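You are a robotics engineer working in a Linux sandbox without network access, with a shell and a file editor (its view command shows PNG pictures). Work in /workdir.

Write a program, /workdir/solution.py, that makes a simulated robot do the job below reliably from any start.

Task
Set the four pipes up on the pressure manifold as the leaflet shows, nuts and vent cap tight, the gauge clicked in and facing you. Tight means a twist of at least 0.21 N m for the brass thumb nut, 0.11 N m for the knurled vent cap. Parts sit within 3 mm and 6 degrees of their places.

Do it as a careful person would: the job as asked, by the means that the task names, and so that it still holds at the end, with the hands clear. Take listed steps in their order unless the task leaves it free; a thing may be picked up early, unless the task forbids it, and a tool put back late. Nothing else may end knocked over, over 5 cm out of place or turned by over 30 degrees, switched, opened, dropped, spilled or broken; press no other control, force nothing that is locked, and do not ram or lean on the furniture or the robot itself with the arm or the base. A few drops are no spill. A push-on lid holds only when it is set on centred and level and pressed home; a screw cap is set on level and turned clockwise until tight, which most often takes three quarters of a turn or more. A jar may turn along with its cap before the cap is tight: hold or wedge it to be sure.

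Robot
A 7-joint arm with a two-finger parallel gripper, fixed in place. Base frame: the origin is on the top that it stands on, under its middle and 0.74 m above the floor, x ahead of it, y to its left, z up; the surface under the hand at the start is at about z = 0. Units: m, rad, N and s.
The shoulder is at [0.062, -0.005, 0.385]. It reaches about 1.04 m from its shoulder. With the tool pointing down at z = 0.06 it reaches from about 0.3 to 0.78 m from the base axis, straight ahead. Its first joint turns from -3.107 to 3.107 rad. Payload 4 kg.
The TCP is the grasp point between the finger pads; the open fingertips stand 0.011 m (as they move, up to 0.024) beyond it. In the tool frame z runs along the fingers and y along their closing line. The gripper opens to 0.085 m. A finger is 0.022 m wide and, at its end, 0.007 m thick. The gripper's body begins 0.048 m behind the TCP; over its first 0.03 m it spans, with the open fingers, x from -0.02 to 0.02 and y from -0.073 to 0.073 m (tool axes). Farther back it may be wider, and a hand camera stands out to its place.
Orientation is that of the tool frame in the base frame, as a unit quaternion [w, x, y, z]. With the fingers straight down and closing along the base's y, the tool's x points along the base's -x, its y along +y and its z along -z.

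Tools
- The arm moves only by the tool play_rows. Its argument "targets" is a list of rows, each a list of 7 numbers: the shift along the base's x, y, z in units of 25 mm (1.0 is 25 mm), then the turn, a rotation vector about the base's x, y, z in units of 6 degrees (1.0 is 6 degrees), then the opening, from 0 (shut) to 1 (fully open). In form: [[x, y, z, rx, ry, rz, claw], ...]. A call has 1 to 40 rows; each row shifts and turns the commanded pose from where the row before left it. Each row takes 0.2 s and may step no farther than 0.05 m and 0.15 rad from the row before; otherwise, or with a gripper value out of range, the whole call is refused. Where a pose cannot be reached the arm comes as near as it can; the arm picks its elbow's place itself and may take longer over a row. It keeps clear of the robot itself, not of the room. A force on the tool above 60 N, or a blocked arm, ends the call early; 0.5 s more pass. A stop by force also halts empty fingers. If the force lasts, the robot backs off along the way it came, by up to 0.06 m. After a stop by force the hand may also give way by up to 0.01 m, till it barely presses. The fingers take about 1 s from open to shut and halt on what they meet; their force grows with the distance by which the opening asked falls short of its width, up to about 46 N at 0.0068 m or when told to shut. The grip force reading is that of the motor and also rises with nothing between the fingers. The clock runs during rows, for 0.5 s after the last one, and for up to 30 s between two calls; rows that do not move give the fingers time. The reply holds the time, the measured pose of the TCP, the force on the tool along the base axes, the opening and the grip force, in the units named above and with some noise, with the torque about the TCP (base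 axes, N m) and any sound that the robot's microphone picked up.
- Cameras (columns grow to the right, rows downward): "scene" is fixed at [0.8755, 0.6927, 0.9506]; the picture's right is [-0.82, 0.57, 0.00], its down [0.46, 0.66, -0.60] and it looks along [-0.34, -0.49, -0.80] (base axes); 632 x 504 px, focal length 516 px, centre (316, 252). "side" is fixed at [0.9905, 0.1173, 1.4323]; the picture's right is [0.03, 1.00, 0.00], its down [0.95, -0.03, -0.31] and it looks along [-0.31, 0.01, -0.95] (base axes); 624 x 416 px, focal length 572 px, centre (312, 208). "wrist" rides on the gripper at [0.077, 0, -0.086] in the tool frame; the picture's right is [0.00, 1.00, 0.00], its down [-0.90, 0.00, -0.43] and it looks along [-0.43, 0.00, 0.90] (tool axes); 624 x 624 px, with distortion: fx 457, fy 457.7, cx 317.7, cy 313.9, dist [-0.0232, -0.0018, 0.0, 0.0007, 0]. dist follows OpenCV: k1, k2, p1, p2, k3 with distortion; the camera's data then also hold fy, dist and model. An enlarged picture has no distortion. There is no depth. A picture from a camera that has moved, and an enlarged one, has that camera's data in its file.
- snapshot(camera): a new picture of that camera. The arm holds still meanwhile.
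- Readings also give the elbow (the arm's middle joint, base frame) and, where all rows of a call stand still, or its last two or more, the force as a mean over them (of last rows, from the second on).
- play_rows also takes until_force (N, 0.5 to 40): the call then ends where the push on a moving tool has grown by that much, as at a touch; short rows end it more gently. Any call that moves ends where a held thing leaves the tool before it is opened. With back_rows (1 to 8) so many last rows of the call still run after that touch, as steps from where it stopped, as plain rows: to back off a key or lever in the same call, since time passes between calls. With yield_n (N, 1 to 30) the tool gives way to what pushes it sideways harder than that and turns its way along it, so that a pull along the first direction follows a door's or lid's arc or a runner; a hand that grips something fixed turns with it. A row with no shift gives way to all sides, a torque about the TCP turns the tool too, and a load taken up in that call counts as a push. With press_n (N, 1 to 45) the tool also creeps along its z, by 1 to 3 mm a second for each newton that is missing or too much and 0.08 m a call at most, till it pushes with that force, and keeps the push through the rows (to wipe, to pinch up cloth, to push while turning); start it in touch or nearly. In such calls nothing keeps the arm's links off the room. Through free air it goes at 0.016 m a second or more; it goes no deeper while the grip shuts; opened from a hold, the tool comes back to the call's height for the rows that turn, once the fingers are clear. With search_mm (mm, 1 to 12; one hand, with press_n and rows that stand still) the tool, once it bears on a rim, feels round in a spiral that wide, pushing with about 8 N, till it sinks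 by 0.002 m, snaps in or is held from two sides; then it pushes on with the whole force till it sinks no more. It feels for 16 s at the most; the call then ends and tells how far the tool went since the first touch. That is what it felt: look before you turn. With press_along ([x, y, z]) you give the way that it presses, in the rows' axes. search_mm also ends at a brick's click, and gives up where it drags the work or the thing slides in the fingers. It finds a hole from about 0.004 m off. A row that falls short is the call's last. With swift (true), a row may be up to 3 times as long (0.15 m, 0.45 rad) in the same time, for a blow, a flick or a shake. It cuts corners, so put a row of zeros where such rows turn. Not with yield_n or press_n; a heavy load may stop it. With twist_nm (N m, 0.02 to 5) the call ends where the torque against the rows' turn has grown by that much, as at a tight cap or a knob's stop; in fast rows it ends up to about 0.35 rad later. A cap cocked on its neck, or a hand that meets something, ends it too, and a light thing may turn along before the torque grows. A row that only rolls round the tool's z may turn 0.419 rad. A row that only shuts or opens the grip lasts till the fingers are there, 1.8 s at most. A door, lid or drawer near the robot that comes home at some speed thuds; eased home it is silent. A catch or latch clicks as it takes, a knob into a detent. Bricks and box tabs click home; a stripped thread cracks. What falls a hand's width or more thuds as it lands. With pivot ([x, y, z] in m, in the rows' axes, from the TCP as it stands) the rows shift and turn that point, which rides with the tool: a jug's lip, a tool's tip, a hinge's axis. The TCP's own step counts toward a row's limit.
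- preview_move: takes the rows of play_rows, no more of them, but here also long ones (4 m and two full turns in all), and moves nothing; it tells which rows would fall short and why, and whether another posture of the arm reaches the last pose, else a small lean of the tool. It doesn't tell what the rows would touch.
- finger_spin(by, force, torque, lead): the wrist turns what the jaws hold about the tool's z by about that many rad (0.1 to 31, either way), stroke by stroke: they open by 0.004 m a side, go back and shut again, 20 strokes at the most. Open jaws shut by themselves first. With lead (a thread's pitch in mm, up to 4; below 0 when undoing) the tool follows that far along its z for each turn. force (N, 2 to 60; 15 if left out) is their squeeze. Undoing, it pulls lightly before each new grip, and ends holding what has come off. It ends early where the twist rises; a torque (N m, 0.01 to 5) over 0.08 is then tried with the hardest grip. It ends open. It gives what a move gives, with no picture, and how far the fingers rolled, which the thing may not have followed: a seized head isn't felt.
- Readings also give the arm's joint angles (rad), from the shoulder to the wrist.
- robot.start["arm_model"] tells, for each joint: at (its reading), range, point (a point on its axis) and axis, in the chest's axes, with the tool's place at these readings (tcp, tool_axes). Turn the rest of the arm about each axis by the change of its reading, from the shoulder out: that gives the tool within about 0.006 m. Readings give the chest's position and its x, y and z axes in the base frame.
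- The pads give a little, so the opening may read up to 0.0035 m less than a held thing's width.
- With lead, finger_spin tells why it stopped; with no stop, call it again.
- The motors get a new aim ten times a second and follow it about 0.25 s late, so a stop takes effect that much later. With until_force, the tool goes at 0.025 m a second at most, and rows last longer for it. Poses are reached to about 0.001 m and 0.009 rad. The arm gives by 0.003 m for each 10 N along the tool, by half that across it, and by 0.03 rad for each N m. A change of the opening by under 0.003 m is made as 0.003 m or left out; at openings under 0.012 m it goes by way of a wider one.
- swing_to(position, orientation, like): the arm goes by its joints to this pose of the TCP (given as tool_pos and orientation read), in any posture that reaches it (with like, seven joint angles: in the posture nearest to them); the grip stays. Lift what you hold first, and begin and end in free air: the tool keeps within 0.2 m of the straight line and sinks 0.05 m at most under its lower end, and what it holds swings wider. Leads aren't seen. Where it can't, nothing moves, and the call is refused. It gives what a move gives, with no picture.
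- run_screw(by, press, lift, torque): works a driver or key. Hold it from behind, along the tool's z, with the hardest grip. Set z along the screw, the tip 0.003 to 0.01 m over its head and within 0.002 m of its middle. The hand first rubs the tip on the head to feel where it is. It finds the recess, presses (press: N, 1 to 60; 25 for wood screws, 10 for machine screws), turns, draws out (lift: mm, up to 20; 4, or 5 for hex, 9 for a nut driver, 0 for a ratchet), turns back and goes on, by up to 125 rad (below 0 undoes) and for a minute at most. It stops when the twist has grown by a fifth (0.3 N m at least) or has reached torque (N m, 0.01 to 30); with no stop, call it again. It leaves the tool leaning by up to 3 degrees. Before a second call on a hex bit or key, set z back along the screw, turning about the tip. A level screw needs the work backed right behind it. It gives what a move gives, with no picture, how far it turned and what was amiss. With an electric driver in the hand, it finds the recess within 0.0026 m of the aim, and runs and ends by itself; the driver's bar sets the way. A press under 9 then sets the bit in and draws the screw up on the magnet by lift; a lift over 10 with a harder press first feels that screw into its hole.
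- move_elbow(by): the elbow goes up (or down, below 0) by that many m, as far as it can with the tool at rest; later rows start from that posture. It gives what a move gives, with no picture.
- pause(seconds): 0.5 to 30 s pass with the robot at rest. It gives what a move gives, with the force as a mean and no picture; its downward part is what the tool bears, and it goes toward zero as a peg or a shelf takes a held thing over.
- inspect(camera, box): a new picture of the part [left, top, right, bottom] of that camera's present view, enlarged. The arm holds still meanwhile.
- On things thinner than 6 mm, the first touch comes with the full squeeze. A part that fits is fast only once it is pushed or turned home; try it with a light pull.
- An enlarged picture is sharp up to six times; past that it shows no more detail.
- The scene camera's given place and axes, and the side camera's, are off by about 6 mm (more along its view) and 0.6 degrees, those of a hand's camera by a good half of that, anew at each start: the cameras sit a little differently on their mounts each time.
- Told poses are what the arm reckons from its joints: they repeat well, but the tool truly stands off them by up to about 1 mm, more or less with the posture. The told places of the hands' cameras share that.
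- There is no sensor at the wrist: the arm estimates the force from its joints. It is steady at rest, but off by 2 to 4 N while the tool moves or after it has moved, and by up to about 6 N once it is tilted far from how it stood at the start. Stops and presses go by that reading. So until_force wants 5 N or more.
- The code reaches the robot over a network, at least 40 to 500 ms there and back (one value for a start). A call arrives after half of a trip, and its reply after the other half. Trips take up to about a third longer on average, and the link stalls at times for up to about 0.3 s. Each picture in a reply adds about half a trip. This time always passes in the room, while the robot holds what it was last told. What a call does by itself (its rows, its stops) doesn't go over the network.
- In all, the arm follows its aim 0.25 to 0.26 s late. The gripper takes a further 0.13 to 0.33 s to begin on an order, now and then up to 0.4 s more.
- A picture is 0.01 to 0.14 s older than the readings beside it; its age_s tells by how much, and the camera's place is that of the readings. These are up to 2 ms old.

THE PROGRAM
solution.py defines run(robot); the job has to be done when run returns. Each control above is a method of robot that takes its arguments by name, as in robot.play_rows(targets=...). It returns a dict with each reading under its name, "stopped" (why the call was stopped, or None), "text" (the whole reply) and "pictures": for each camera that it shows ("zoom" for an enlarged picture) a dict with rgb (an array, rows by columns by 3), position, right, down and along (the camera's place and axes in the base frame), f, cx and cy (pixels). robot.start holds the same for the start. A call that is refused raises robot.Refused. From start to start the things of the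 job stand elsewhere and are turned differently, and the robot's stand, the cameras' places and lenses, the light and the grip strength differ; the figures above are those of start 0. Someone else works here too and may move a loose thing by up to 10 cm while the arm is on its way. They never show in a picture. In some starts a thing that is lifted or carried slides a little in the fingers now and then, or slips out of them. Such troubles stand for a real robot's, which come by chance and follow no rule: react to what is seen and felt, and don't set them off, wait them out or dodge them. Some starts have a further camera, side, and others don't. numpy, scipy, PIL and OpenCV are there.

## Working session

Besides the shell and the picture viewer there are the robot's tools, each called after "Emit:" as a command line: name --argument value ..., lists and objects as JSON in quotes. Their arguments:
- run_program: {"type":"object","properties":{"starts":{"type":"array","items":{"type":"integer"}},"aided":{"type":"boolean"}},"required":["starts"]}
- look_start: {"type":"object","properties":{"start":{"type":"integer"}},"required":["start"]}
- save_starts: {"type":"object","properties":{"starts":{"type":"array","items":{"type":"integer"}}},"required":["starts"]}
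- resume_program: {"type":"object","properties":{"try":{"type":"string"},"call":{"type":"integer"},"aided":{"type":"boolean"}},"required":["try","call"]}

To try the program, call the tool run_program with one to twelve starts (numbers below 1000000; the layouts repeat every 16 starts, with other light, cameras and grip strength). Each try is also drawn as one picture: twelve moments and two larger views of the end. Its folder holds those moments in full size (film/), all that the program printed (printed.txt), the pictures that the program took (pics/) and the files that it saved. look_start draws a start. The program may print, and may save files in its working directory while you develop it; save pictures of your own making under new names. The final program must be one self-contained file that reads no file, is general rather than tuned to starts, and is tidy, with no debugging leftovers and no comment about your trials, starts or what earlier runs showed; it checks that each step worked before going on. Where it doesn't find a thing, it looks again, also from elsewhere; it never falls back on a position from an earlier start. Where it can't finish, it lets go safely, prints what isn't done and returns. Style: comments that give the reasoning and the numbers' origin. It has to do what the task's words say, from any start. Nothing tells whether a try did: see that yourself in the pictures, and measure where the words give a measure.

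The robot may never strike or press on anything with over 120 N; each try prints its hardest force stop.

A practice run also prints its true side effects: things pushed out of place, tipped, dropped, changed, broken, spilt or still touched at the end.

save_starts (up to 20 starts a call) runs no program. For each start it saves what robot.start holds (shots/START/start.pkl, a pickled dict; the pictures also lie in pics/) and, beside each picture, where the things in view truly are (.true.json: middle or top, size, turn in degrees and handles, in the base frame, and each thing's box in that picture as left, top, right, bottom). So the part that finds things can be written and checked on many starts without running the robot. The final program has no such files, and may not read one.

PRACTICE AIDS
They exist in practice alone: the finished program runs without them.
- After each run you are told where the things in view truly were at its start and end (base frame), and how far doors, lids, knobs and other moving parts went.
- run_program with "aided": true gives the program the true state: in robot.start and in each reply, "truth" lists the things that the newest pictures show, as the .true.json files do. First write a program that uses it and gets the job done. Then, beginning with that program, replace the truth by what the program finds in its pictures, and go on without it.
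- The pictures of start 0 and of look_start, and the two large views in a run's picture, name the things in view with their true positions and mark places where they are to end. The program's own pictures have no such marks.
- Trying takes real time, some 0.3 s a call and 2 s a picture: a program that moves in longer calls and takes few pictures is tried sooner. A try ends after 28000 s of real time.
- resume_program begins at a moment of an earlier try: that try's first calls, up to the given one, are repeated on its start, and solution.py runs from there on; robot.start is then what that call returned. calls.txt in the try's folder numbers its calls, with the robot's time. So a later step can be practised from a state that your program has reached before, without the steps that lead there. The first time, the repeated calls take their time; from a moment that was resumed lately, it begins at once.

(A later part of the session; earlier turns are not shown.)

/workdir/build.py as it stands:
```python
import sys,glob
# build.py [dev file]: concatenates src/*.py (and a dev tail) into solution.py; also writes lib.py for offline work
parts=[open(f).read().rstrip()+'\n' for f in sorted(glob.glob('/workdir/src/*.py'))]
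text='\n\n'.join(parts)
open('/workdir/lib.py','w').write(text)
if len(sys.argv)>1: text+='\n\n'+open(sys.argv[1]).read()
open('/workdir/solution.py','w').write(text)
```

```bash
cd /workdir && cat src/20_arm.py && cat dev/survey0.py
```

```text
# ---------------------------------------------------------------------------
# The arm and the hand
# ---------------------------------------------------------------------------

# Link lengths from robot.start["arm_model"]; WRIST runs from joint 6 to the TCP.
SHOULDER = np.array([0.06, 0.0, 0.385])
UPPER_ARM, FOREARM, WRIST = 0.4208, 0.3143, 0.3095
FULL_OPEN = 0.085
# The wrist camera in the tool frame: its columns are right, down and along.
LENS = pose((0.077, 0, -0.086), np.array([[0, 1, 0], [-0.9025, 0, -0.4308], [-0.4308, 0, 0.9025]]).T)
DOWN = np.diag([1.0, -1.0, -1.0])


def tip(width):
    """How far the fingertips stand beyond the TCP. They swing on a 57 mm link,
    from 11 mm when open to 24 mm when shut."""
    return -0.0327 + np.sqrt(0.05715 ** 2 - (width / 2 - 0.0049) ** 2)


def hand_solids(width):
    """Fingers and palm in the tool frame, as the cameras show them."""
    w, t = width / MM / 2, tip(width) / MM
    solids = [Block((-20, -38, -49), (20, 38, -102))]
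    for s in (-1, 1):
        solids += [Block((-11, s * w, t), (11, s * (w + 7), t - 38)),
                   Block((-9, s * (w + 7), t - 7), (9, s * (w + 13), t - 45)),
                   Block((-14, s * w, t - 45), (14, s * (w + 32), -75)),
                   Block((-20, s * 30, -66), (20, s * (66 + w / 5), -95))]
    return solids


def skin(block, step):
    """Points on the faces of a block, about step apart."""
    spans = [np.linspace(lo, hi, int(np.ceil((hi - lo) / step)) + 1) for lo, hi in zip(block.low, block.high)]
    points = np.stack(np.meshgrid(*spans), -1).reshape(-1, 3)
    return points[(np.isclose(points, block.low) | np.isclose(points, block.high)).any(axis=1)]


def sleeve(radius, start, end, step):
    a, z = np.meshgrid(np.arange(0, 2 * np.pi, step / radius), np.arange(start, end, -step))
    return np.c_[radius * np.cos(a.ravel()), radius * np.sin(a.ravel()), z.ravel()]


# What rides behind the palm: the gripper's round body, its plug, the camera
# with its strut, the vision module and the wrist itself.
HAND_BACK = np.vstack([sleeve(0.038, -0.102, -0.14, 0.012), sleeve(0.048, -0.14, -0.35, 0.025),
                       skin(Block((-55, -20, -84), (-32, 20, -121)), 0.011),
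                       skin(Block((62, -14, -83), (98, 14, -117)), 0.01),
                       skin(Block((30, -6, -96), (62, 6, -117)), 0.012),
                       skin(Block((40, -46, -138), (76, 46, -168)), 0.02)])


@functools.lru_cache(None)
def hand_points(width):
    solids = hand_solids(width)
    return np.vstack([HAND_BACK] + [skin(b, 0.0056 if b.high[2] > -0.01 else 0.012) for b in solids])


def in_reach(tools, slack=0.0):
    """Which of the tool poses the arm takes with its elbow up and room left in
    its joints. Also gives the elbow and the wrist for each."""
    rot = tools[:, :3, :3]
    wrist = tools[:, :3, 3] - WRIST * rot[:, :, 2]
    way = wrist - SHOULDER
    span, flat = np.linalg.norm(way, axis=1), np.hypot(way[:, 0], way[:, 1])
    out = np.c_[way[:, :2] / flat[:, None], 0 * flat]
    cosine = (FOREARM ** 2 + span ** 2 - UPPER_ARM ** 2) / (2 * FOREARM * span)
    slope = (np.arctan2(way[:, 2], flat) - np.arccos(np.clip(cosine, -1, 1)))[:, None]
    along = np.cos(slope) * out + np.sin(slope) * UP
    over = np.cos(slope) * UP - np.sin(slope) * out
    rel = np.stack([over, np.cross(along, over), along], 1) @ rot
    bend = np.arccos(np.clip(rel[:, 2, 2], -1, 1))
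    roll = np.arctan2(rel[:, 1, 0] - rel[:, 0, 1], rel[:, 0, 0] + rel[:, 1, 1])
    # Joint 4 allows spans of 0.243 to 0.735 m, joint 6 2.04 rad and joint 7 3.05 rad.
    ok = (span > 0.28) & (span < 0.716 + slack) & (flat > 0.16) & (bend < 1.85) & (np.abs(roll) < 2.45 + 20 * slack)
    return ok, wrist - FOREARM * along, wrist


def to_polar(T):
    """A tool pose as radius, azimuth, height, lean (two numbers) and roll, the
    last three taken from the arm's own plane. Blending these never winds the
    wrist past its stop. Roll 0 has the camera on the far side."""
    way = T[:3, 3] - SHOULDER
    rot = turn(-UP * heading(way)) @ T[:3, :3]
    lean = turn_onto(-UP, rot[:, 2])
    return np.r_[np.hypot(way[0], way[1]), heading(way), T[2, 3], turn_of(lean)[:2], heading(lean.T @ rot[:, 0])]


def from_polar(polar):
    radius, azimuth, z, lean_x, lean_y, roll = polar
    swing = turn(UP * azimuth)
    return pose(SHOULDER * (1, 1, 0) + swing @ (radius, 0, z),
                swing @ turn((lean_x, lean_y, 0)) @ turn(UP * roll) @ DOWN)


def blend(a, b, step, turn_step=0.12):
    """The poses of a straight move from a to b, one for each row."""
    shift, spin = b[:3, 3] - a[:3, 3], turn_of(b[:3, :3] @ a[:3, :3].T)
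    n = int(max(1, np.ceil(np.linalg.norm(shift) / step), np.ceil(np.linalg.norm(spin) / turn_step)))
    return [pose(a[:3, 3] + shift * k / n, turn(spin * k / n) @ a[:3, :3]) for k in range(1, n + 1)]


class Arm:
    """Rows count from the commanded pose, so that pose is kept here as `aim`,
    beside the measured one, `tool`."""

    def __init__(self, robot):
        self.robot = robot
        self.read(robot.start)
        self.aim = self.tool
        self.opening = self.width

    def read(self, reply):
        w, x, y, z = reply["orientation"]
        self.tool = pose(reply["tool_pos"], Rotation.from_quat([x, y, z, w]).as_matrix())
        self.width = reply["grip_width"]
        self.force = np.array(reply["force"])
        self.torque = np.array(reply["wrist_torque"])
        self.joints = reply["joint angles"]

    def call(self, name, **arguments):
        reply = getattr(self.robot, name)(**arguments)
        if "tool_pos" in reply:
            self.read(reply)
        return reply

    def rows(self, poses, openings=None):
        rows = []
        for a, b, opening in zip([self.aim] + poses, poses, openings or [self.opening] * len(poses)):
            spin = turn_of(b[:3, :3] @ a[:3, :3].T) / np.radians(6)
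            rows.append([float(v) for v in (*(b - a)[:3, 3] / 0.025, *spin, min(opening / FULL_OPEN, 1))])
        return rows

    def follow(self, poses, openings=None, **options):
        """Plays one row for each pose. Returns why it stopped early, or None."""
        for k in range(0, len(poses), 40):
            some = openings and openings[k:k + 40]
            self.reply = self.call("play_rows", targets=self.rows(poses[k:k + 40], some), **options)
            self.aim, self.opening = poses[k:k + 40][-1], some[-1] if some else self.opening
            if self.reply["stopped"]:
                self.aim = self.tool
                return self.reply["stopped"]
        return None

    def reaches(self, poses):
        """Asks the robot whether it can follow the poses."""
        some = poses[::-1][::len(poses) // 30 + 1][::-1]
        try:
            return "fall short" not in self.call("preview_move", targets=self.rows(some))["text"]
        except self.robot.Refused:
            return False

    def line(self, to, step=0.03, **options):
        return self.follow(blend(self.aim, to, step), **options)

    def settle(self, to, within=0.5 * MM):
        """Joint friction leaves the tool up to 2 mm off its aim. Taking out the
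        whole error at once only overshoots, so 70 % goes in each round."""
        for _ in range(4):
            error, spin = (to - self.tool)[:3, 3], turn_of(to[:3, :3] @ self.tool[:3, :3].T)
            if np.abs(error).max() < within and np.linalg.norm(spin) < 12 * within:
                break
            aim = pose(self.aim[:3, 3] + 0.7 * error, turn(0.7 * spin) @ self.aim[:3, :3])
            self.line(aim, max(np.linalg.norm(error) / 3, 0.2 * MM))

    def grip(self, opening):
        self.follow([self.aim], [opening])
def run(robot):
    import pickle,time
    arm=Arm(robot); log=[]
    def go(T):
        a,b=to_polar(arm.aim),to_polar(T)
        if abs(a[5])>2 and a[5]*arm.joints[6]<0: a[5]+=2*np.pi*np.sign(arm.joints[6])
        n=int(np.ceil(max(abs(b[1]-a[1])*0.8/0.04,abs(b[0]-a[0])/0.04,(abs(b[5]-a[5])+abs(b[1]-a[1])+np.linalg.norm(b[3:5]-a[3:5]))/0.13)))
        return arm.follow([from_polar(a+(b-a)*k/n) for k in range(1,n+1)]+[T])
    arm.line(raised(arm.aim,0.36-arm.aim[2,3]))
    stops=[(0.42,a) for a in np.linspace(-84,84,7)]+[(0.69,a) for a in np.linspace(84,-84,9)]
    for k,(r,a) in enumerate(stops):
        st=go(from_polar([r,np.radians(a),0.36,0,-0.445,0]))
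        if k==0: arm.call('move_elbow',by=0.3)
        rep=arm.call('inspect',camera='wrist',box=[0,0,624,624])
        log.append(dict(pic=rep['pictures']['zoom'],tool=arm.tool,w=arm.width,q=arm.joints,truth=rep.get('truth')))
        if st or k in(0,15): print(k,st,arm.joints,rep['clock'])
    pickle.dump(log,open('log.pkl','wb'))
```

```bash
cd /workdir && sed -i "s/,rep\['clock'\])/,arm.reply['clock'])/" dev/survey0.py && python3 build.py dev/survey0.py && python3 -c "import solution" && echo ok
```

```text
ok
```

Emit:
run_program --starts '[0]' --aided true

```text
start 0: the program ran to its end; ended at 52 s after 34 calls; force stops 0; side effects: none; picture: runs/021_start0/film.png
truly, at the start (base frame, m): pressure manifold middle [0.507, 0.24, 0.077], turned 90.0 degrees; flat gasket middle [0.605, 0.015, 0.022], turned 90.0 degrees; blue test pipe middle [0.41, -0.096, 0.053], turned 16.0 degrees; brass stopper middle [0.648, -0.236, 0.02], turned 160.0 degrees; flat gasket middle [0.535, 0.015, 0.022], turned 90.0 degrees; green test pipe middle [0.429, -0.226, 0.045], turned 55.0 degrees; brass stopper middle [0.535, -0.06, 0.028], turned 90.0 degrees; flat gasket middle [0.465, 0.015, 0.022], turned 90.0 degrees; black test pipe middle [0.514, -0.256, 0.045], turned 76.0 degrees; brass stopper middle [0.473, -0.11, 0.028], turned 39.0 degrees; flat gasket middle [0.395, 0.015, 0.022], turned 90.0 degrees; yellow test pipe middle [0.289, -0.096, 0.015], turned 92.0 degrees; brass stopper middle [0.616, 0.118, 0.02], turned -135.0 degrees; clamp yoke middle [0.526, 0.494, 0.025], turned -178.0 degrees; brass thumb nut middle [0.534, 0.412, 0.008], turned -18.0 degrees; brass thumb nut middle [0.53, 0.545, 0.016], turned -176.0 degrees
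truly, at the end (base frame, m): pressure manifold middle [0.507, 0.24, 0.077], turned 90.0 degrees; flat gasket middle [0.605, 0.015, 0.022], turned 90.0 degrees; blue test pipe middle [0.41, -0.096, 0.053], turned 16.0 degrees; brass stopper middle [0.648, -0.236, 0.02], turned 160.0 degrees; flat gasket middle [0.535, 0.015, 0.022], turned 90.0 degrees; green test pipe middle [0.429, -0.226, 0.045], turned 55.0 degrees; brass stopper middle [0.535, -0.06, 0.028], turned 90.0 degrees; flat gasket middle [0.465, 0.015, 0.022], turned 90.0 degrees; black test pipe middle [0.514, -0.256, 0.045], turned 76.0 degrees; brass stopper middle [0.473, -0.11, 0.028], turned 39.0 degrees; flat gasket middle [0.395, 0.015, 0.022], turned 90.0 degrees; yellow test pipe middle [0.289, -0.096, 0.015], turned 92.0 degrees; brass stopper middle [0.616, 0.118, 0.02], turned -135.0 degrees; clamp yoke middle [0.526, 0.494, 0.025], turned -178.0 degrees; brass thumb nut middle [0.534, 0.412, 0.008], turned -18.0 degrees; brass thumb nut middle [0.53, 0.545, 0.016], turned -176.0 degrees
0 None [-0.66, 0.038, 0.852, 2.1, -0.087, 0.574, 0.098] 9.2
15 None [-1.36, 0.646, 0.211, 1.194, -0.187, 0.873, 0.122] 51.4
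```

Emit:
run_program --starts '[1,2,3,4,5,6,7,8]' --aided true

```text
start 1: the program ran to its end; ended at 55 s after 34 calls; force stops 0; side effects: none; picture: runs/022_start1/film.png
truly, at the start (base frame, m): pressure manifold middle [0.511, 0.041, 0.077], turned 88.0 degrees; flat gasket middle [0.605, -0.185, 0.022], turned 90.0 degrees; blue test pipe middle [0.625, -0.437, 0.045], turned 78.0 degrees; brass stopper middle [0.453, -0.371, 0.028], turned 86.0 degrees; flat gasket middle [0.535, -0.185, 0.022], turned 90.0 degrees; green test pipe middle [0.672, -0.322, 0.045], turned 95.0 degrees; brass stopper middle [0.535, -0.26, 0.028], turned 90.0 degrees; flat gasket middle [0.465, -0.185, 0.022], turned 90.0 degrees; black test pipe middle [0.411, -0.249, 0.053], turned -177.0 degrees; brass stopper middle [0.465, -0.26, 0.028], turned 90.0 degrees; flat gasket middle [0.395, -0.185, 0.022], turned 90.0 degrees; yellow test pipe middle [0.507, -0.33, 0.053], turned 113.0 degrees; brass stopper middle [0.489, -0.427, 0.02], turned 70.0 degrees; clamp yoke middle [0.5, 0.295, 0.025], turned 180.0 degrees; brass thumb nut middle [0.619, 0.1, 0.008], turned -43.0 degrees; brass thumb nut middle [0.506, 0.352, 0.016], turned -33.0 degrees
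truly, at the end (base frame, m): pressure manifold middle [0.511, 0.041, 0.077], turned 88.0 degrees; flat gasket middle [0.605, -0.185, 0.022], turned 90.0 degrees; blue test pipe middle [0.625, -0.437, 0.045], turned 78.0 degrees; brass stopper middle [0.453, -0.371, 0.028], turned 86.0 degrees; flat gasket middle [0.535, -0.185, 0.022], turned 90.0 degrees; green test pipe middle [0.672, -0.322, 0.045], turned 95.0 degrees; brass stopper middle [0.535, -0.26, 0.028], turned 90.0 degrees; flat gasket middle [0.465, -0.185, 0.022], turned 90.0 degrees; black test pipe middle [0.411, -0.249, 0.053], turned -177.0 degrees; brass stopper middle [0.465, -0.26, 0.028], turned 90.0 degrees; flat gasket middle [0.395, -0.185, 0.022], turned 90.0 degrees; yellow test pipe middle [0.507, -0.33, 0.053], turned 113.0 degrees; brass stopper middle [0.489, -0.427, 0.02], turned 70.0 degrees; clamp yoke middle [0.5, 0.295, 0.025], turned 180.0 degrees; brass thumb nut middle [0.619, 0.1, 0.008], turned -43.0 degrees; brass thumb nut middle [0.506, 0.352, 0.016], turned -33.0 degrees
0 None [-0.346, 0.051, 1.196, 2.107, -0.14, 0.578, 0.161] 9.5
15 None [-1.281, 0.654, 0.363, 1.201, -0.318, 0.887, 0.204] 54.4

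start 2: the program ran to its end; ended at 52 s after 35 calls; force stops 0; side effects: none; picture: runs/022_start2/film.png
truly, at the start (base frame, m): pressure manifold middle [0.523, 0.17, 0.077], turned 135.0 degrees; flat gasket middle [0.771, 0.085, 0.022], turned 135.0 degrees; blue test pipe middle [0.848, 0.053, 0.053], turned -16.0 degrees; brass stopper middle [0.722, 0.203, 0.02], turned 117.0 degrees; flat gasket middle [0.721, 0.036, 0.022], turned 135.0 degrees; green test pipe middle [0.947, -0.126, 0.045], turned 154.0 degrees; brass stopper middle [0.774, -0.017, 0.028], turned 135.0 degrees; flat gasket middle [0.672, -0.014, 0.022], turned 135.0 degrees; black test pipe middle [0.646, 0.265, 0.045], turned -41.0 degrees; brass stopper middle [0.747, -0.081, 0.028], turned 48.0 degrees; flat gasket middle [0.622, -0.063, 0.022], turned 135.0 degrees; yellow test pipe middle [0.752, -0.254, 0.045], turned 140.0 degrees; brass stopper middle [0.85, -0.226, 0.02], turned -167.0 degrees; clamp yoke middle [0.347, 0.359, 0.025], turned -135.0 degrees; brass thumb nut middle [0.514, 0.324, 0.008], turned -20.0 degrees; brass thumb nut middle [0.297, 0.446, 0.017], turned -171.0 degrees
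truly, at the end (base frame, m): pressure manifold middle [0.523, 0.17, 0.077], turned 135.0 degrees; flat gasket middle [0.771, 0.085, 0.022], turned 135.0 degrees; blue test pipe middle [0.848, 0.053, 0.053], turned -16.0 degrees; brass stopper middle [0.722, 0.203, 0.02], turned 117.0 degrees; flat gasket middle [0.721, 0.036, 0.022], turned 135.0 degrees; green test pipe middle [0.947, -0.126, 0.045], turned 154.0 degrees; brass stopper middle [0.774, -0.017, 0.028], turned 135.0 degrees; flat gasket middle [0.672, -0.014, 0.022], turned 135.0 degrees; black test pipe middle [0.646, 0.265, 0.045], turned -41.0 degrees; brass stopper middle [0.747, -0.081, 0.028], turned 48.0 degrees; flat gasket middle [0.622, -0.063, 0.022], turned 135.0 degrees; yellow test pipe middle [0.752, -0.254, 0.045], turned 140.0 degrees; brass stopper middle [0.85, -0.226, 0.02], turned -167.0 degrees; clamp yoke middle [0.347, 0.359, 0.025], turned -135.0 degrees; brass thumb nut middle [0.514, 0.324, 0.008], turned -20.0 degrees; brass thumb nut middle [0.297, 0.446, 0.017], turned -171.0 degrees
0 None [-0.571, 0.037, 0.944, 2.105, -0.091, 0.571, 0.105] 10.9
15 None [-1.342, 0.646, 0.241, 1.199, -0.209, 0.871, 0.134] 52.4

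start 3: the program ran to its end; ended at 62 s after 34 calls; force stops 0; side effects: none; picture: runs/022_start3/film.png
truly, at the start (base frame, m): pressure manifold middle [0.53, 0.113, 0.077], turned 137.0 degrees; flat gasket middle [0.771, 0.014, 0.022], turned 135.0 degrees; blue test pipe middle [0.958, -0.115, 0.045], turned -52.0 degrees; brass stopper middle [0.695, -0.356, 0.02], turned -4.0 degrees; flat gasket middle [0.721, -0.035, 0.022], turned 135.0 degrees; green test pipe middle [0.932, -0.169, 0.045], turned -9.0 degrees; brass stopper middle [0.774, -0.088, 0.028], turned 135.0 degrees; flat gasket middle [0.672, -0.085, 0.022], turned 135.0 degrees; black test pipe middle [0.721, 0.089, 0.045], turned -149.0 degrees; brass stopper middle [0.725, -0.138, 0.028], turned 135.0 degrees; flat gasket middle [0.622, -0.134, 0.022], turned 135.0 degrees; yellow test pipe middle [0.797, -0.343, 0.045], turned -37.0 degrees; brass stopper middle [0.623, 0.151, 0.02], turned 46.0 degrees; clamp yoke middle [0.358, 0.288, 0.025], turned -133.0 degrees; brass thumb nut middle [0.375, 0.482, 0.012], turned 68.0 degrees; brass thumb nut middle [0.3, 0.398, 0.016], turned 175.0 degrees
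truly, at the end (base frame, m): pressure manifold middle [0.53, 0.113, 0.077], turned 137.0 degrees; flat gasket middle [0.771, 0.014, 0.022], turned 135.0 degrees; blue test pipe middle [0.958, -0.115, 0.045], turned -52.0 degrees; brass stopper middle [0.695, -0.356, 0.02], turned -4.0 degrees; flat gasket middle [0.721, -0.035, 0.022], turned 135.0 degrees; green test pipe middle [0.932, -0.169, 0.045], turned -9.0 degrees; brass stopper middle [0.774, -0.088, 0.028], turned 135.0 degrees; flat gasket middle [0.672, -0.085, 0.022], turned 135.0 degrees; black test pipe middle [0.721, 0.089, 0.045], turned -149.0 degrees; brass stopper middle [0.725, -0.138, 0.028], turned 135.0 degrees; flat gasket middle [0.622, -0.134, 0.022], turned 135.0 degrees; yellow test pipe middle [0.797, -0.343, 0.045], turned -37.0 degrees; brass stopper middle [0.623, 0.151, 0.02], turned 46.0 degrees; clamp yoke middle [0.358, 0.288, 0.025], turned -133.0 degrees; brass thumb nut middle [0.375, 0.482, 0.012], turned 68.0 degrees; brass thumb nut middle [0.3, 0.398, 0.016], turned 175.0 degrees
0 None [-1.058, 0.042, 0.435, 2.087, -0.054, 0.576, 0.061] 8.4
15 None [-1.525, 0.651, -0.103, 1.185, 0.084, 0.866, -0.051] 60.9

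start 4: the program ran to its end; ended at 54 s after 35 calls; force stops 0; side effects: none; picture: runs/022_start4/film.png
truly, at the start (base frame, m): pressure manifold middle [0.525, 0.227, 0.077], turned 87.0 degrees; flat gasket middle [0.605, -0.035, 0.022], turned 90.0 degrees; blue test pipe middle [0.358, -0.212, 0.053], turned 87.0 degrees; brass stopper middle [0.653, 0.18, 0.02], turned -59.0 degrees; flat gasket middle [0.535, -0.035, 0.022], turned 90.0 degrees; green test pipe middle [0.57, 0.042, 0.045], turned 158.0 degrees; brass stopper middle [0.516, -0.095, 0.028], turned -117.0 degrees; flat gasket middle [0.465, -0.035, 0.022], turned 90.0 degrees; black test pipe middle [0.56, -0.288, 0.045], turned -92.0 degrees; brass stopper middle [0.453, -0.158, 0.028], turned 109.0 degrees; flat gasket middle [0.395, -0.035, 0.022], turned 90.0 degrees; yellow test pipe middle [0.304, -0.23, 0.045], turned -174.0 degrees; brass stopper middle [0.41, -0.274, 0.016], turned -26.0 degrees; clamp yoke middle [0.5, 0.445, 0.025], turned 180.0 degrees; brass thumb nut middle [0.335, 0.534, 0.008], turned -131.0 degrees; brass thumb nut middle [0.54, 0.497, 0.016], turned -72.0 degrees
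truly, at the end (base frame, m): pressure manifold middle [0.525, 0.227, 0.077], turned 87.0 degrees; flat gasket middle [0.605, -0.035, 0.022], turned 90.0 degrees; blue test pipe middle [0.358, -0.212, 0.053], turned 87.0 degrees; brass stopper middle [0.653, 0.18, 0.02], turned -59.0 degrees; flat gasket middle [0.535, -0.035, 0.022], turned 90.0 degrees; green test pipe middle [0.57, 0.042, 0.045], turned 158.0 degrees; brass stopper middle [0.516, -0.095, 0.028], turned -117.0 degrees; flat gasket middle [0.465, -0.035, 0.022], turned 90.0 degrees; black test pipe middle [0.56, -0.288, 0.045], turned -92.0 degrees; brass stopper middle [0.453, -0.158, 0.028], turned 109.0 degrees; flat gasket middle [0.395, -0.035, 0.022], turned 90.0 degrees; yellow test pipe middle [0.304, -0.23, 0.045], turned -174.0 degrees; brass stopper middle [0.41, -0.274, 0.016], turned -26.0 degrees; clamp yoke middle [0.5, 0.445, 0.025], turned 180.0 degrees; brass thumb nut middle [0.335, 0.534, 0.008], turned -131.0 degrees; brass thumb nut middle [0.54, 0.497, 0.016], turned -72.0 degrees
0 None [-0.29, 0.056, 1.257, 2.108, -0.154, 0.578, 0.183] 12.2
15 None [-1.262, 0.658, 0.401, 1.203, -0.351, 0.89, 0.23] 54.1

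start 5: the program ran to its end; ended at 49 s after 34 calls; force stops 0; side effects: none; picture: runs/022_start5/film.png
truly, at the start (base frame, m): pressure manifold middle [0.518, 0.199, 0.077], turned 131.0 degrees; flat gasket middle [0.771, 0.085, 0.022], turned 135.0 degrees; blue test pipe middle [0.63, 0.249, 0.045], turned -146.0 degrees; brass stopper middle [0.919, -0.17, 0.02], turned -35.0 degrees; flat gasket middle [0.721, 0.036, 0.022], turned 135.0 degrees; green test pipe middle [0.95, -0.118, 0.045], turned 58.0 degrees; brass stopper middle [0.774, -0.017, 0.028], turned 135.0 degrees; flat gasket middle [0.672, -0.014, 0.022], turned 135.0 degrees; black test pipe middle [0.68, -0.257, 0.015], turned 135.0 degrees; brass stopper middle [0.724, -0.096, 0.028], turned 173.0 degrees; flat gasket middle [0.622, -0.063, 0.022], turned 135.0 degrees; yellow test pipe middle [0.817, -0.239, 0.045], turned -116.0 degrees; brass stopper middle [0.636, -0.206, 0.02], turned -40.0 degrees; clamp yoke middle [0.339, 0.359, 0.025], turned -139.0 degrees; brass thumb nut middle [0.39, 0.19, 0.008], turned 40.0 degrees; brass thumb nut middle [0.307, 0.456, 0.016], turned 131.0 degrees
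truly, at the end (base frame, m): pressure manifold middle [0.518, 0.199, 0.077], turned 131.0 degrees; flat gasket middle [0.771, 0.085, 0.022], turned 135.0 degrees; blue test pipe middle [0.63, 0.249, 0.045], turned -146.0 degrees; brass stopper middle [0.919, -0.17, 0.02], turned -35.0 degrees; flat gasket middle [0.721, 0.036, 0.022], turned 135.0 degrees; green test pipe middle [0.95, -0.118, 0.045], turned 58.0 degrees; brass stopper middle [0.774, -0.017, 0.028], turned 135.0 degrees; flat gasket middle [0.672, -0.014, 0.022], turned 135.0 degrees; black test pipe middle [0.68, -0.257, 0.015], turned 135.0 degrees; brass stopper middle [0.724, -0.096, 0.028], turned 173.0 degrees; flat gasket middle [0.622, -0.063, 0.022], turned 135.0 degrees; yellow test pipe middle [0.817, -0.239, 0.045], turned -116.0 degrees; brass stopper middle [0.636, -0.206, 0.02], turned -40.0 degrees; clamp yoke middle [0.339, 0.359, 0.025], turned -139.0 degrees; brass thumb nut middle [0.39, 0.19, 0.008], turned 40.0 degrees; brass thumb nut middle [0.307, 0.456, 0.016], turned 131.0 degrees
0 None [-0.826, 0.037, 0.674, 2.096, -0.063, 0.572, 0.066] 8.6
15 None [-1.445, 0.644, 0.054, 1.189, -0.058, 0.869, 0.044] 48.6

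start 6: the program ran to its end; ended at 53 s after 35 calls; force stops 0; side effects: none; picture: runs/022_start6/film.png
truly, at the start (base frame, m): pressure manifold middle [0.484, 0.042, 0.077], turned 131.0 degrees; flat gasket middle [0.709, -0.054, 0.022], turned 136.0 degrees; blue test pipe middle [0.568, -0.338, 0.045], turned 21.0 degrees; brass stopper middle [0.763, -0.105, 0.028], turned 136.0 degrees; flat gasket middle [0.661, -0.104, 0.022], turned 136.0 degrees; green test pipe middle [0.623, -0.436, 0.045], turned 152.0 degrees; brass stopper middle [0.715, -0.156, 0.028], turned 136.0 degrees; flat gasket middle [0.612, -0.155, 0.022], turned 136.0 degrees; black test pipe middle [0.634, -0.314, 0.053], turned 36.0 degrees; brass stopper middle [0.672, -0.195, 0.028], turned -76.0 degrees; flat gasket middle [0.564, -0.206, 0.022], turned 136.0 degrees; yellow test pipe middle [0.622, 0.054, 0.045], turned -128.0 degrees; brass stopper middle [0.902, -0.223, 0.02], turned -102.0 degrees; clamp yoke middle [0.286, 0.228, 0.025], turned -133.0 degrees; brass thumb nut middle [0.459, 0.234, 0.008], turned 112.0 degrees; brass thumb nut middle [0.243, 0.322, 0.016], turned 137.0 degrees
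truly, at the end (base frame, m): pressure manifold middle [0.484, 0.042, 0.077], turned 131.0 degrees; flat gasket middle [0.709, -0.054, 0.022], turned 136.0 degrees; blue test pipe middle [0.568, -0.338, 0.045], turned 21.0 degrees; brass stopper middle [0.763, -0.105, 0.028], turned 136.0 degrees; flat gasket middle [0.661, -0.104, 0.022], turned 136.0 degrees; green test pipe middle [0.623, -0.436, 0.045], turned 152.0 degrees; brass stopper middle [0.715, -0.156, 0.028], turned 136.0 degrees; flat gasket middle [0.612, -0.155, 0.022], turned 136.0 degrees; black test pipe middle [0.634, -0.314, 0.053], turned 36.0 degrees; brass stopper middle [0.672, -0.195, 0.028], turned -76.0 degrees; flat gasket middle [0.564, -0.206, 0.022], turned 136.0 degrees; yellow test pipe middle [0.622, 0.054, 0.045], turned -128.0 degrees; brass stopper middle [0.902, -0.223, 0.02], turned -102.0 degrees; clamp yoke middle [0.286, 0.228, 0.025], turned -133.0 degrees; brass thumb nut middle [0.459, 0.234, 0.008], turned 112.0 degrees; brass thumb nut middle [0.243, 0.322, 0.016], turned 137.0 degrees
0 None [-0.176, 0.075, 1.389, 2.108, -0.195, 0.583, 0.222] 12.0
15 None [-1.19, 0.679, 0.546, 1.203, -0.475, 0.922, 0.298] 53.1

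start 7: the program ran to its end; ended at 53 s after 35 calls; force stops 0; side effects: none; picture: runs/022_start7/film.png
truly, at the start (base frame, m): pressure manifold middle [0.49, 0.05, 0.077], turned 90.0 degrees; flat gasket middle [0.605, -0.185, 0.022], turned 90.0 degrees; blue test pipe middle [0.674, -0.368, 0.045], turned -54.0 degrees; brass stopper middle [0.501, -0.405, 0.019], turned 178.0 degrees; flat gasket middle [0.535, -0.185, 0.022], turned 90.0 degrees; green test pipe middle [0.509, -0.12, 0.045], turned -107.0 degrees; brass stopper middle [0.535, -0.26, 0.028], turned 90.0 degrees; flat gasket middle [0.465, -0.185, 0.022], turned 90.0 degrees; black test pipe middle [0.642, 0.085, 0.045], turned 120.0 degrees; brass stopper middle [0.463, -0.276, 0.028], turned 169.0 degrees; flat gasket middle [0.395, -0.185, 0.022], turned 90.0 degrees; yellow test pipe middle [0.619, -0.069, 0.045], turned -89.0 degrees; brass stopper middle [0.445, -0.449, 0.02], turned -108.0 degrees; clamp yoke middle [0.528, 0.302, 0.025], turned -176.0 degrees; brass thumb nut middle [0.633, 0.369, 0.016], turned -137.0 degrees; brass thumb nut middle [0.521, 0.364, 0.016], turned -117.0 degrees
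truly, at the end (base frame, m): pressure manifold middle [0.49, 0.05, 0.077], turned 90.0 degrees; flat gasket middle [0.605, -0.185, 0.022], turned 90.0 degrees; blue test pipe middle [0.674, -0.368, 0.045], turned -54.0 degrees; brass stopper middle [0.501, -0.405, 0.019], turned 178.0 degrees; flat gasket middle [0.535, -0.185, 0.022], turned 90.0 degrees; green test pipe middle [0.509, -0.12, 0.045], turned -107.0 degrees; brass stopper middle [0.535, -0.26, 0.028], turned 90.0 degrees; flat gasket middle [0.465, -0.185, 0.022], turned 90.0 degrees; black test pipe middle [0.642, 0.085, 0.045], turned 120.0 degrees; brass stopper middle [0.463, -0.276, 0.028], turned 169.0 degrees; flat gasket middle [0.395, -0.185, 0.022], turned 90.0 degrees; yellow test pipe middle [0.619, -0.069, 0.045], turned -89.0 degrees; brass stopper middle [0.445, -0.449, 0.02], turned -108.0 degrees; clamp yoke middle [0.528, 0.302, 0.025], turned -176.0 degrees; brass thumb nut middle [0.633, 0.369, 0.016], turned -137.0 degrees; brass thumb nut middle [0.521, 0.364, 0.016], turned -117.0 degrees
0 None [-0.529, 0.037, 0.988, 2.108, -0.093, 0.565, 0.113] 11.3
15 None [-1.34, 0.648, 0.251, 1.196, -0.227, 0.876, 0.147] 52.5

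start 8: the program ran to its end; ended at 51 s after 34 calls; force stops 0; side effects: none; picture: runs/022_start8/film.png
truly, at the start (base frame, m): pressure manifold middle [0.505, 0.278, 0.077], turned 88.0 degrees; flat gasket middle [0.605, 0.015, 0.022], turned 90.0 degrees; blue test pipe middle [0.671, -0.011, 0.045], turned 144.0 degrees; brass stopper middle [0.423, -0.267, 0.02], turned -73.0 degrees; flat gasket middle [0.535, 0.015, 0.022], turned 90.0 degrees; green test pipe middle [0.423, -0.156, 0.053], turned -126.0 degrees; brass stopper middle [0.535, -0.06, 0.028], turned 90.0 degrees; flat gasket middle [0.465, 0.015, 0.022], turned 90.0 degrees; black test pipe middle [0.608, -0.168, 0.053], turned -148.0 degrees; brass stopper middle [0.467, -0.095, 0.028], turned 32.0 degrees; flat gasket middle [0.395, 0.015, 0.022], turned 90.0 degrees; yellow test pipe middle [0.678, -0.116, 0.045], turned 27.0 degrees; brass stopper middle [0.552, 0.097, 0.02], turned 91.0 degrees; clamp yoke middle [0.501, 0.494, 0.025], turned -179.0 degrees; brass thumb nut middle [0.66, 0.258, 0.008], turned 56.0 degrees; brass thumb nut middle [0.539, 0.59, 0.016], turned 91.0 degrees
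truly, at the end (base frame, m): pressure manifold middle [0.505, 0.278, 0.077], turned 88.0 degrees; flat gasket middle [0.605, 0.015, 0.022], turned 90.0 degrees; blue test pipe middle [0.671, -0.011, 0.045], turned 144.0 degrees; brass stopper middle [0.423, -0.267, 0.02], turned -73.0 degrees; flat gasket middle [0.535, 0.015, 0.022], turned 90.0 degrees; green test pipe middle [0.423, -0.156, 0.053], turned -126.0 degrees; brass stopper middle [0.535, -0.06, 0.028], turned 90.0 degrees; flat gasket middle [0.465, 0.015, 0.022], turned 90.0 degrees; black test pipe middle [0.608, -0.168, 0.053], turned -148.0 degrees; brass stopper middle [0.467, -0.095, 0.028], turned 32.0 degrees; flat gasket middle [0.395, 0.015, 0.022], turned 90.0 degrees; yellow test pipe middle [0.678, -0.116, 0.045], turned 27.0 degrees; brass stopper middle [0.552, 0.097, 0.02], turned 91.0 degrees; clamp yoke middle [0.501, 0.494, 0.025], turned -179.0 degrees; brass thumb nut middle [0.66, 0.258, 0.008], turned 56.0 degrees; brass thumb nut middle [0.539, 0.59, 0.016], turned 91.0 degrees
0 None [-1.279, 0.04, 0.194, 2.086, -0.009, 0.571, 0.01] 9.9
15 None [-1.564, 0.658, -0.182, 1.178, 0.155, 0.874, -0.093] 51.3
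```

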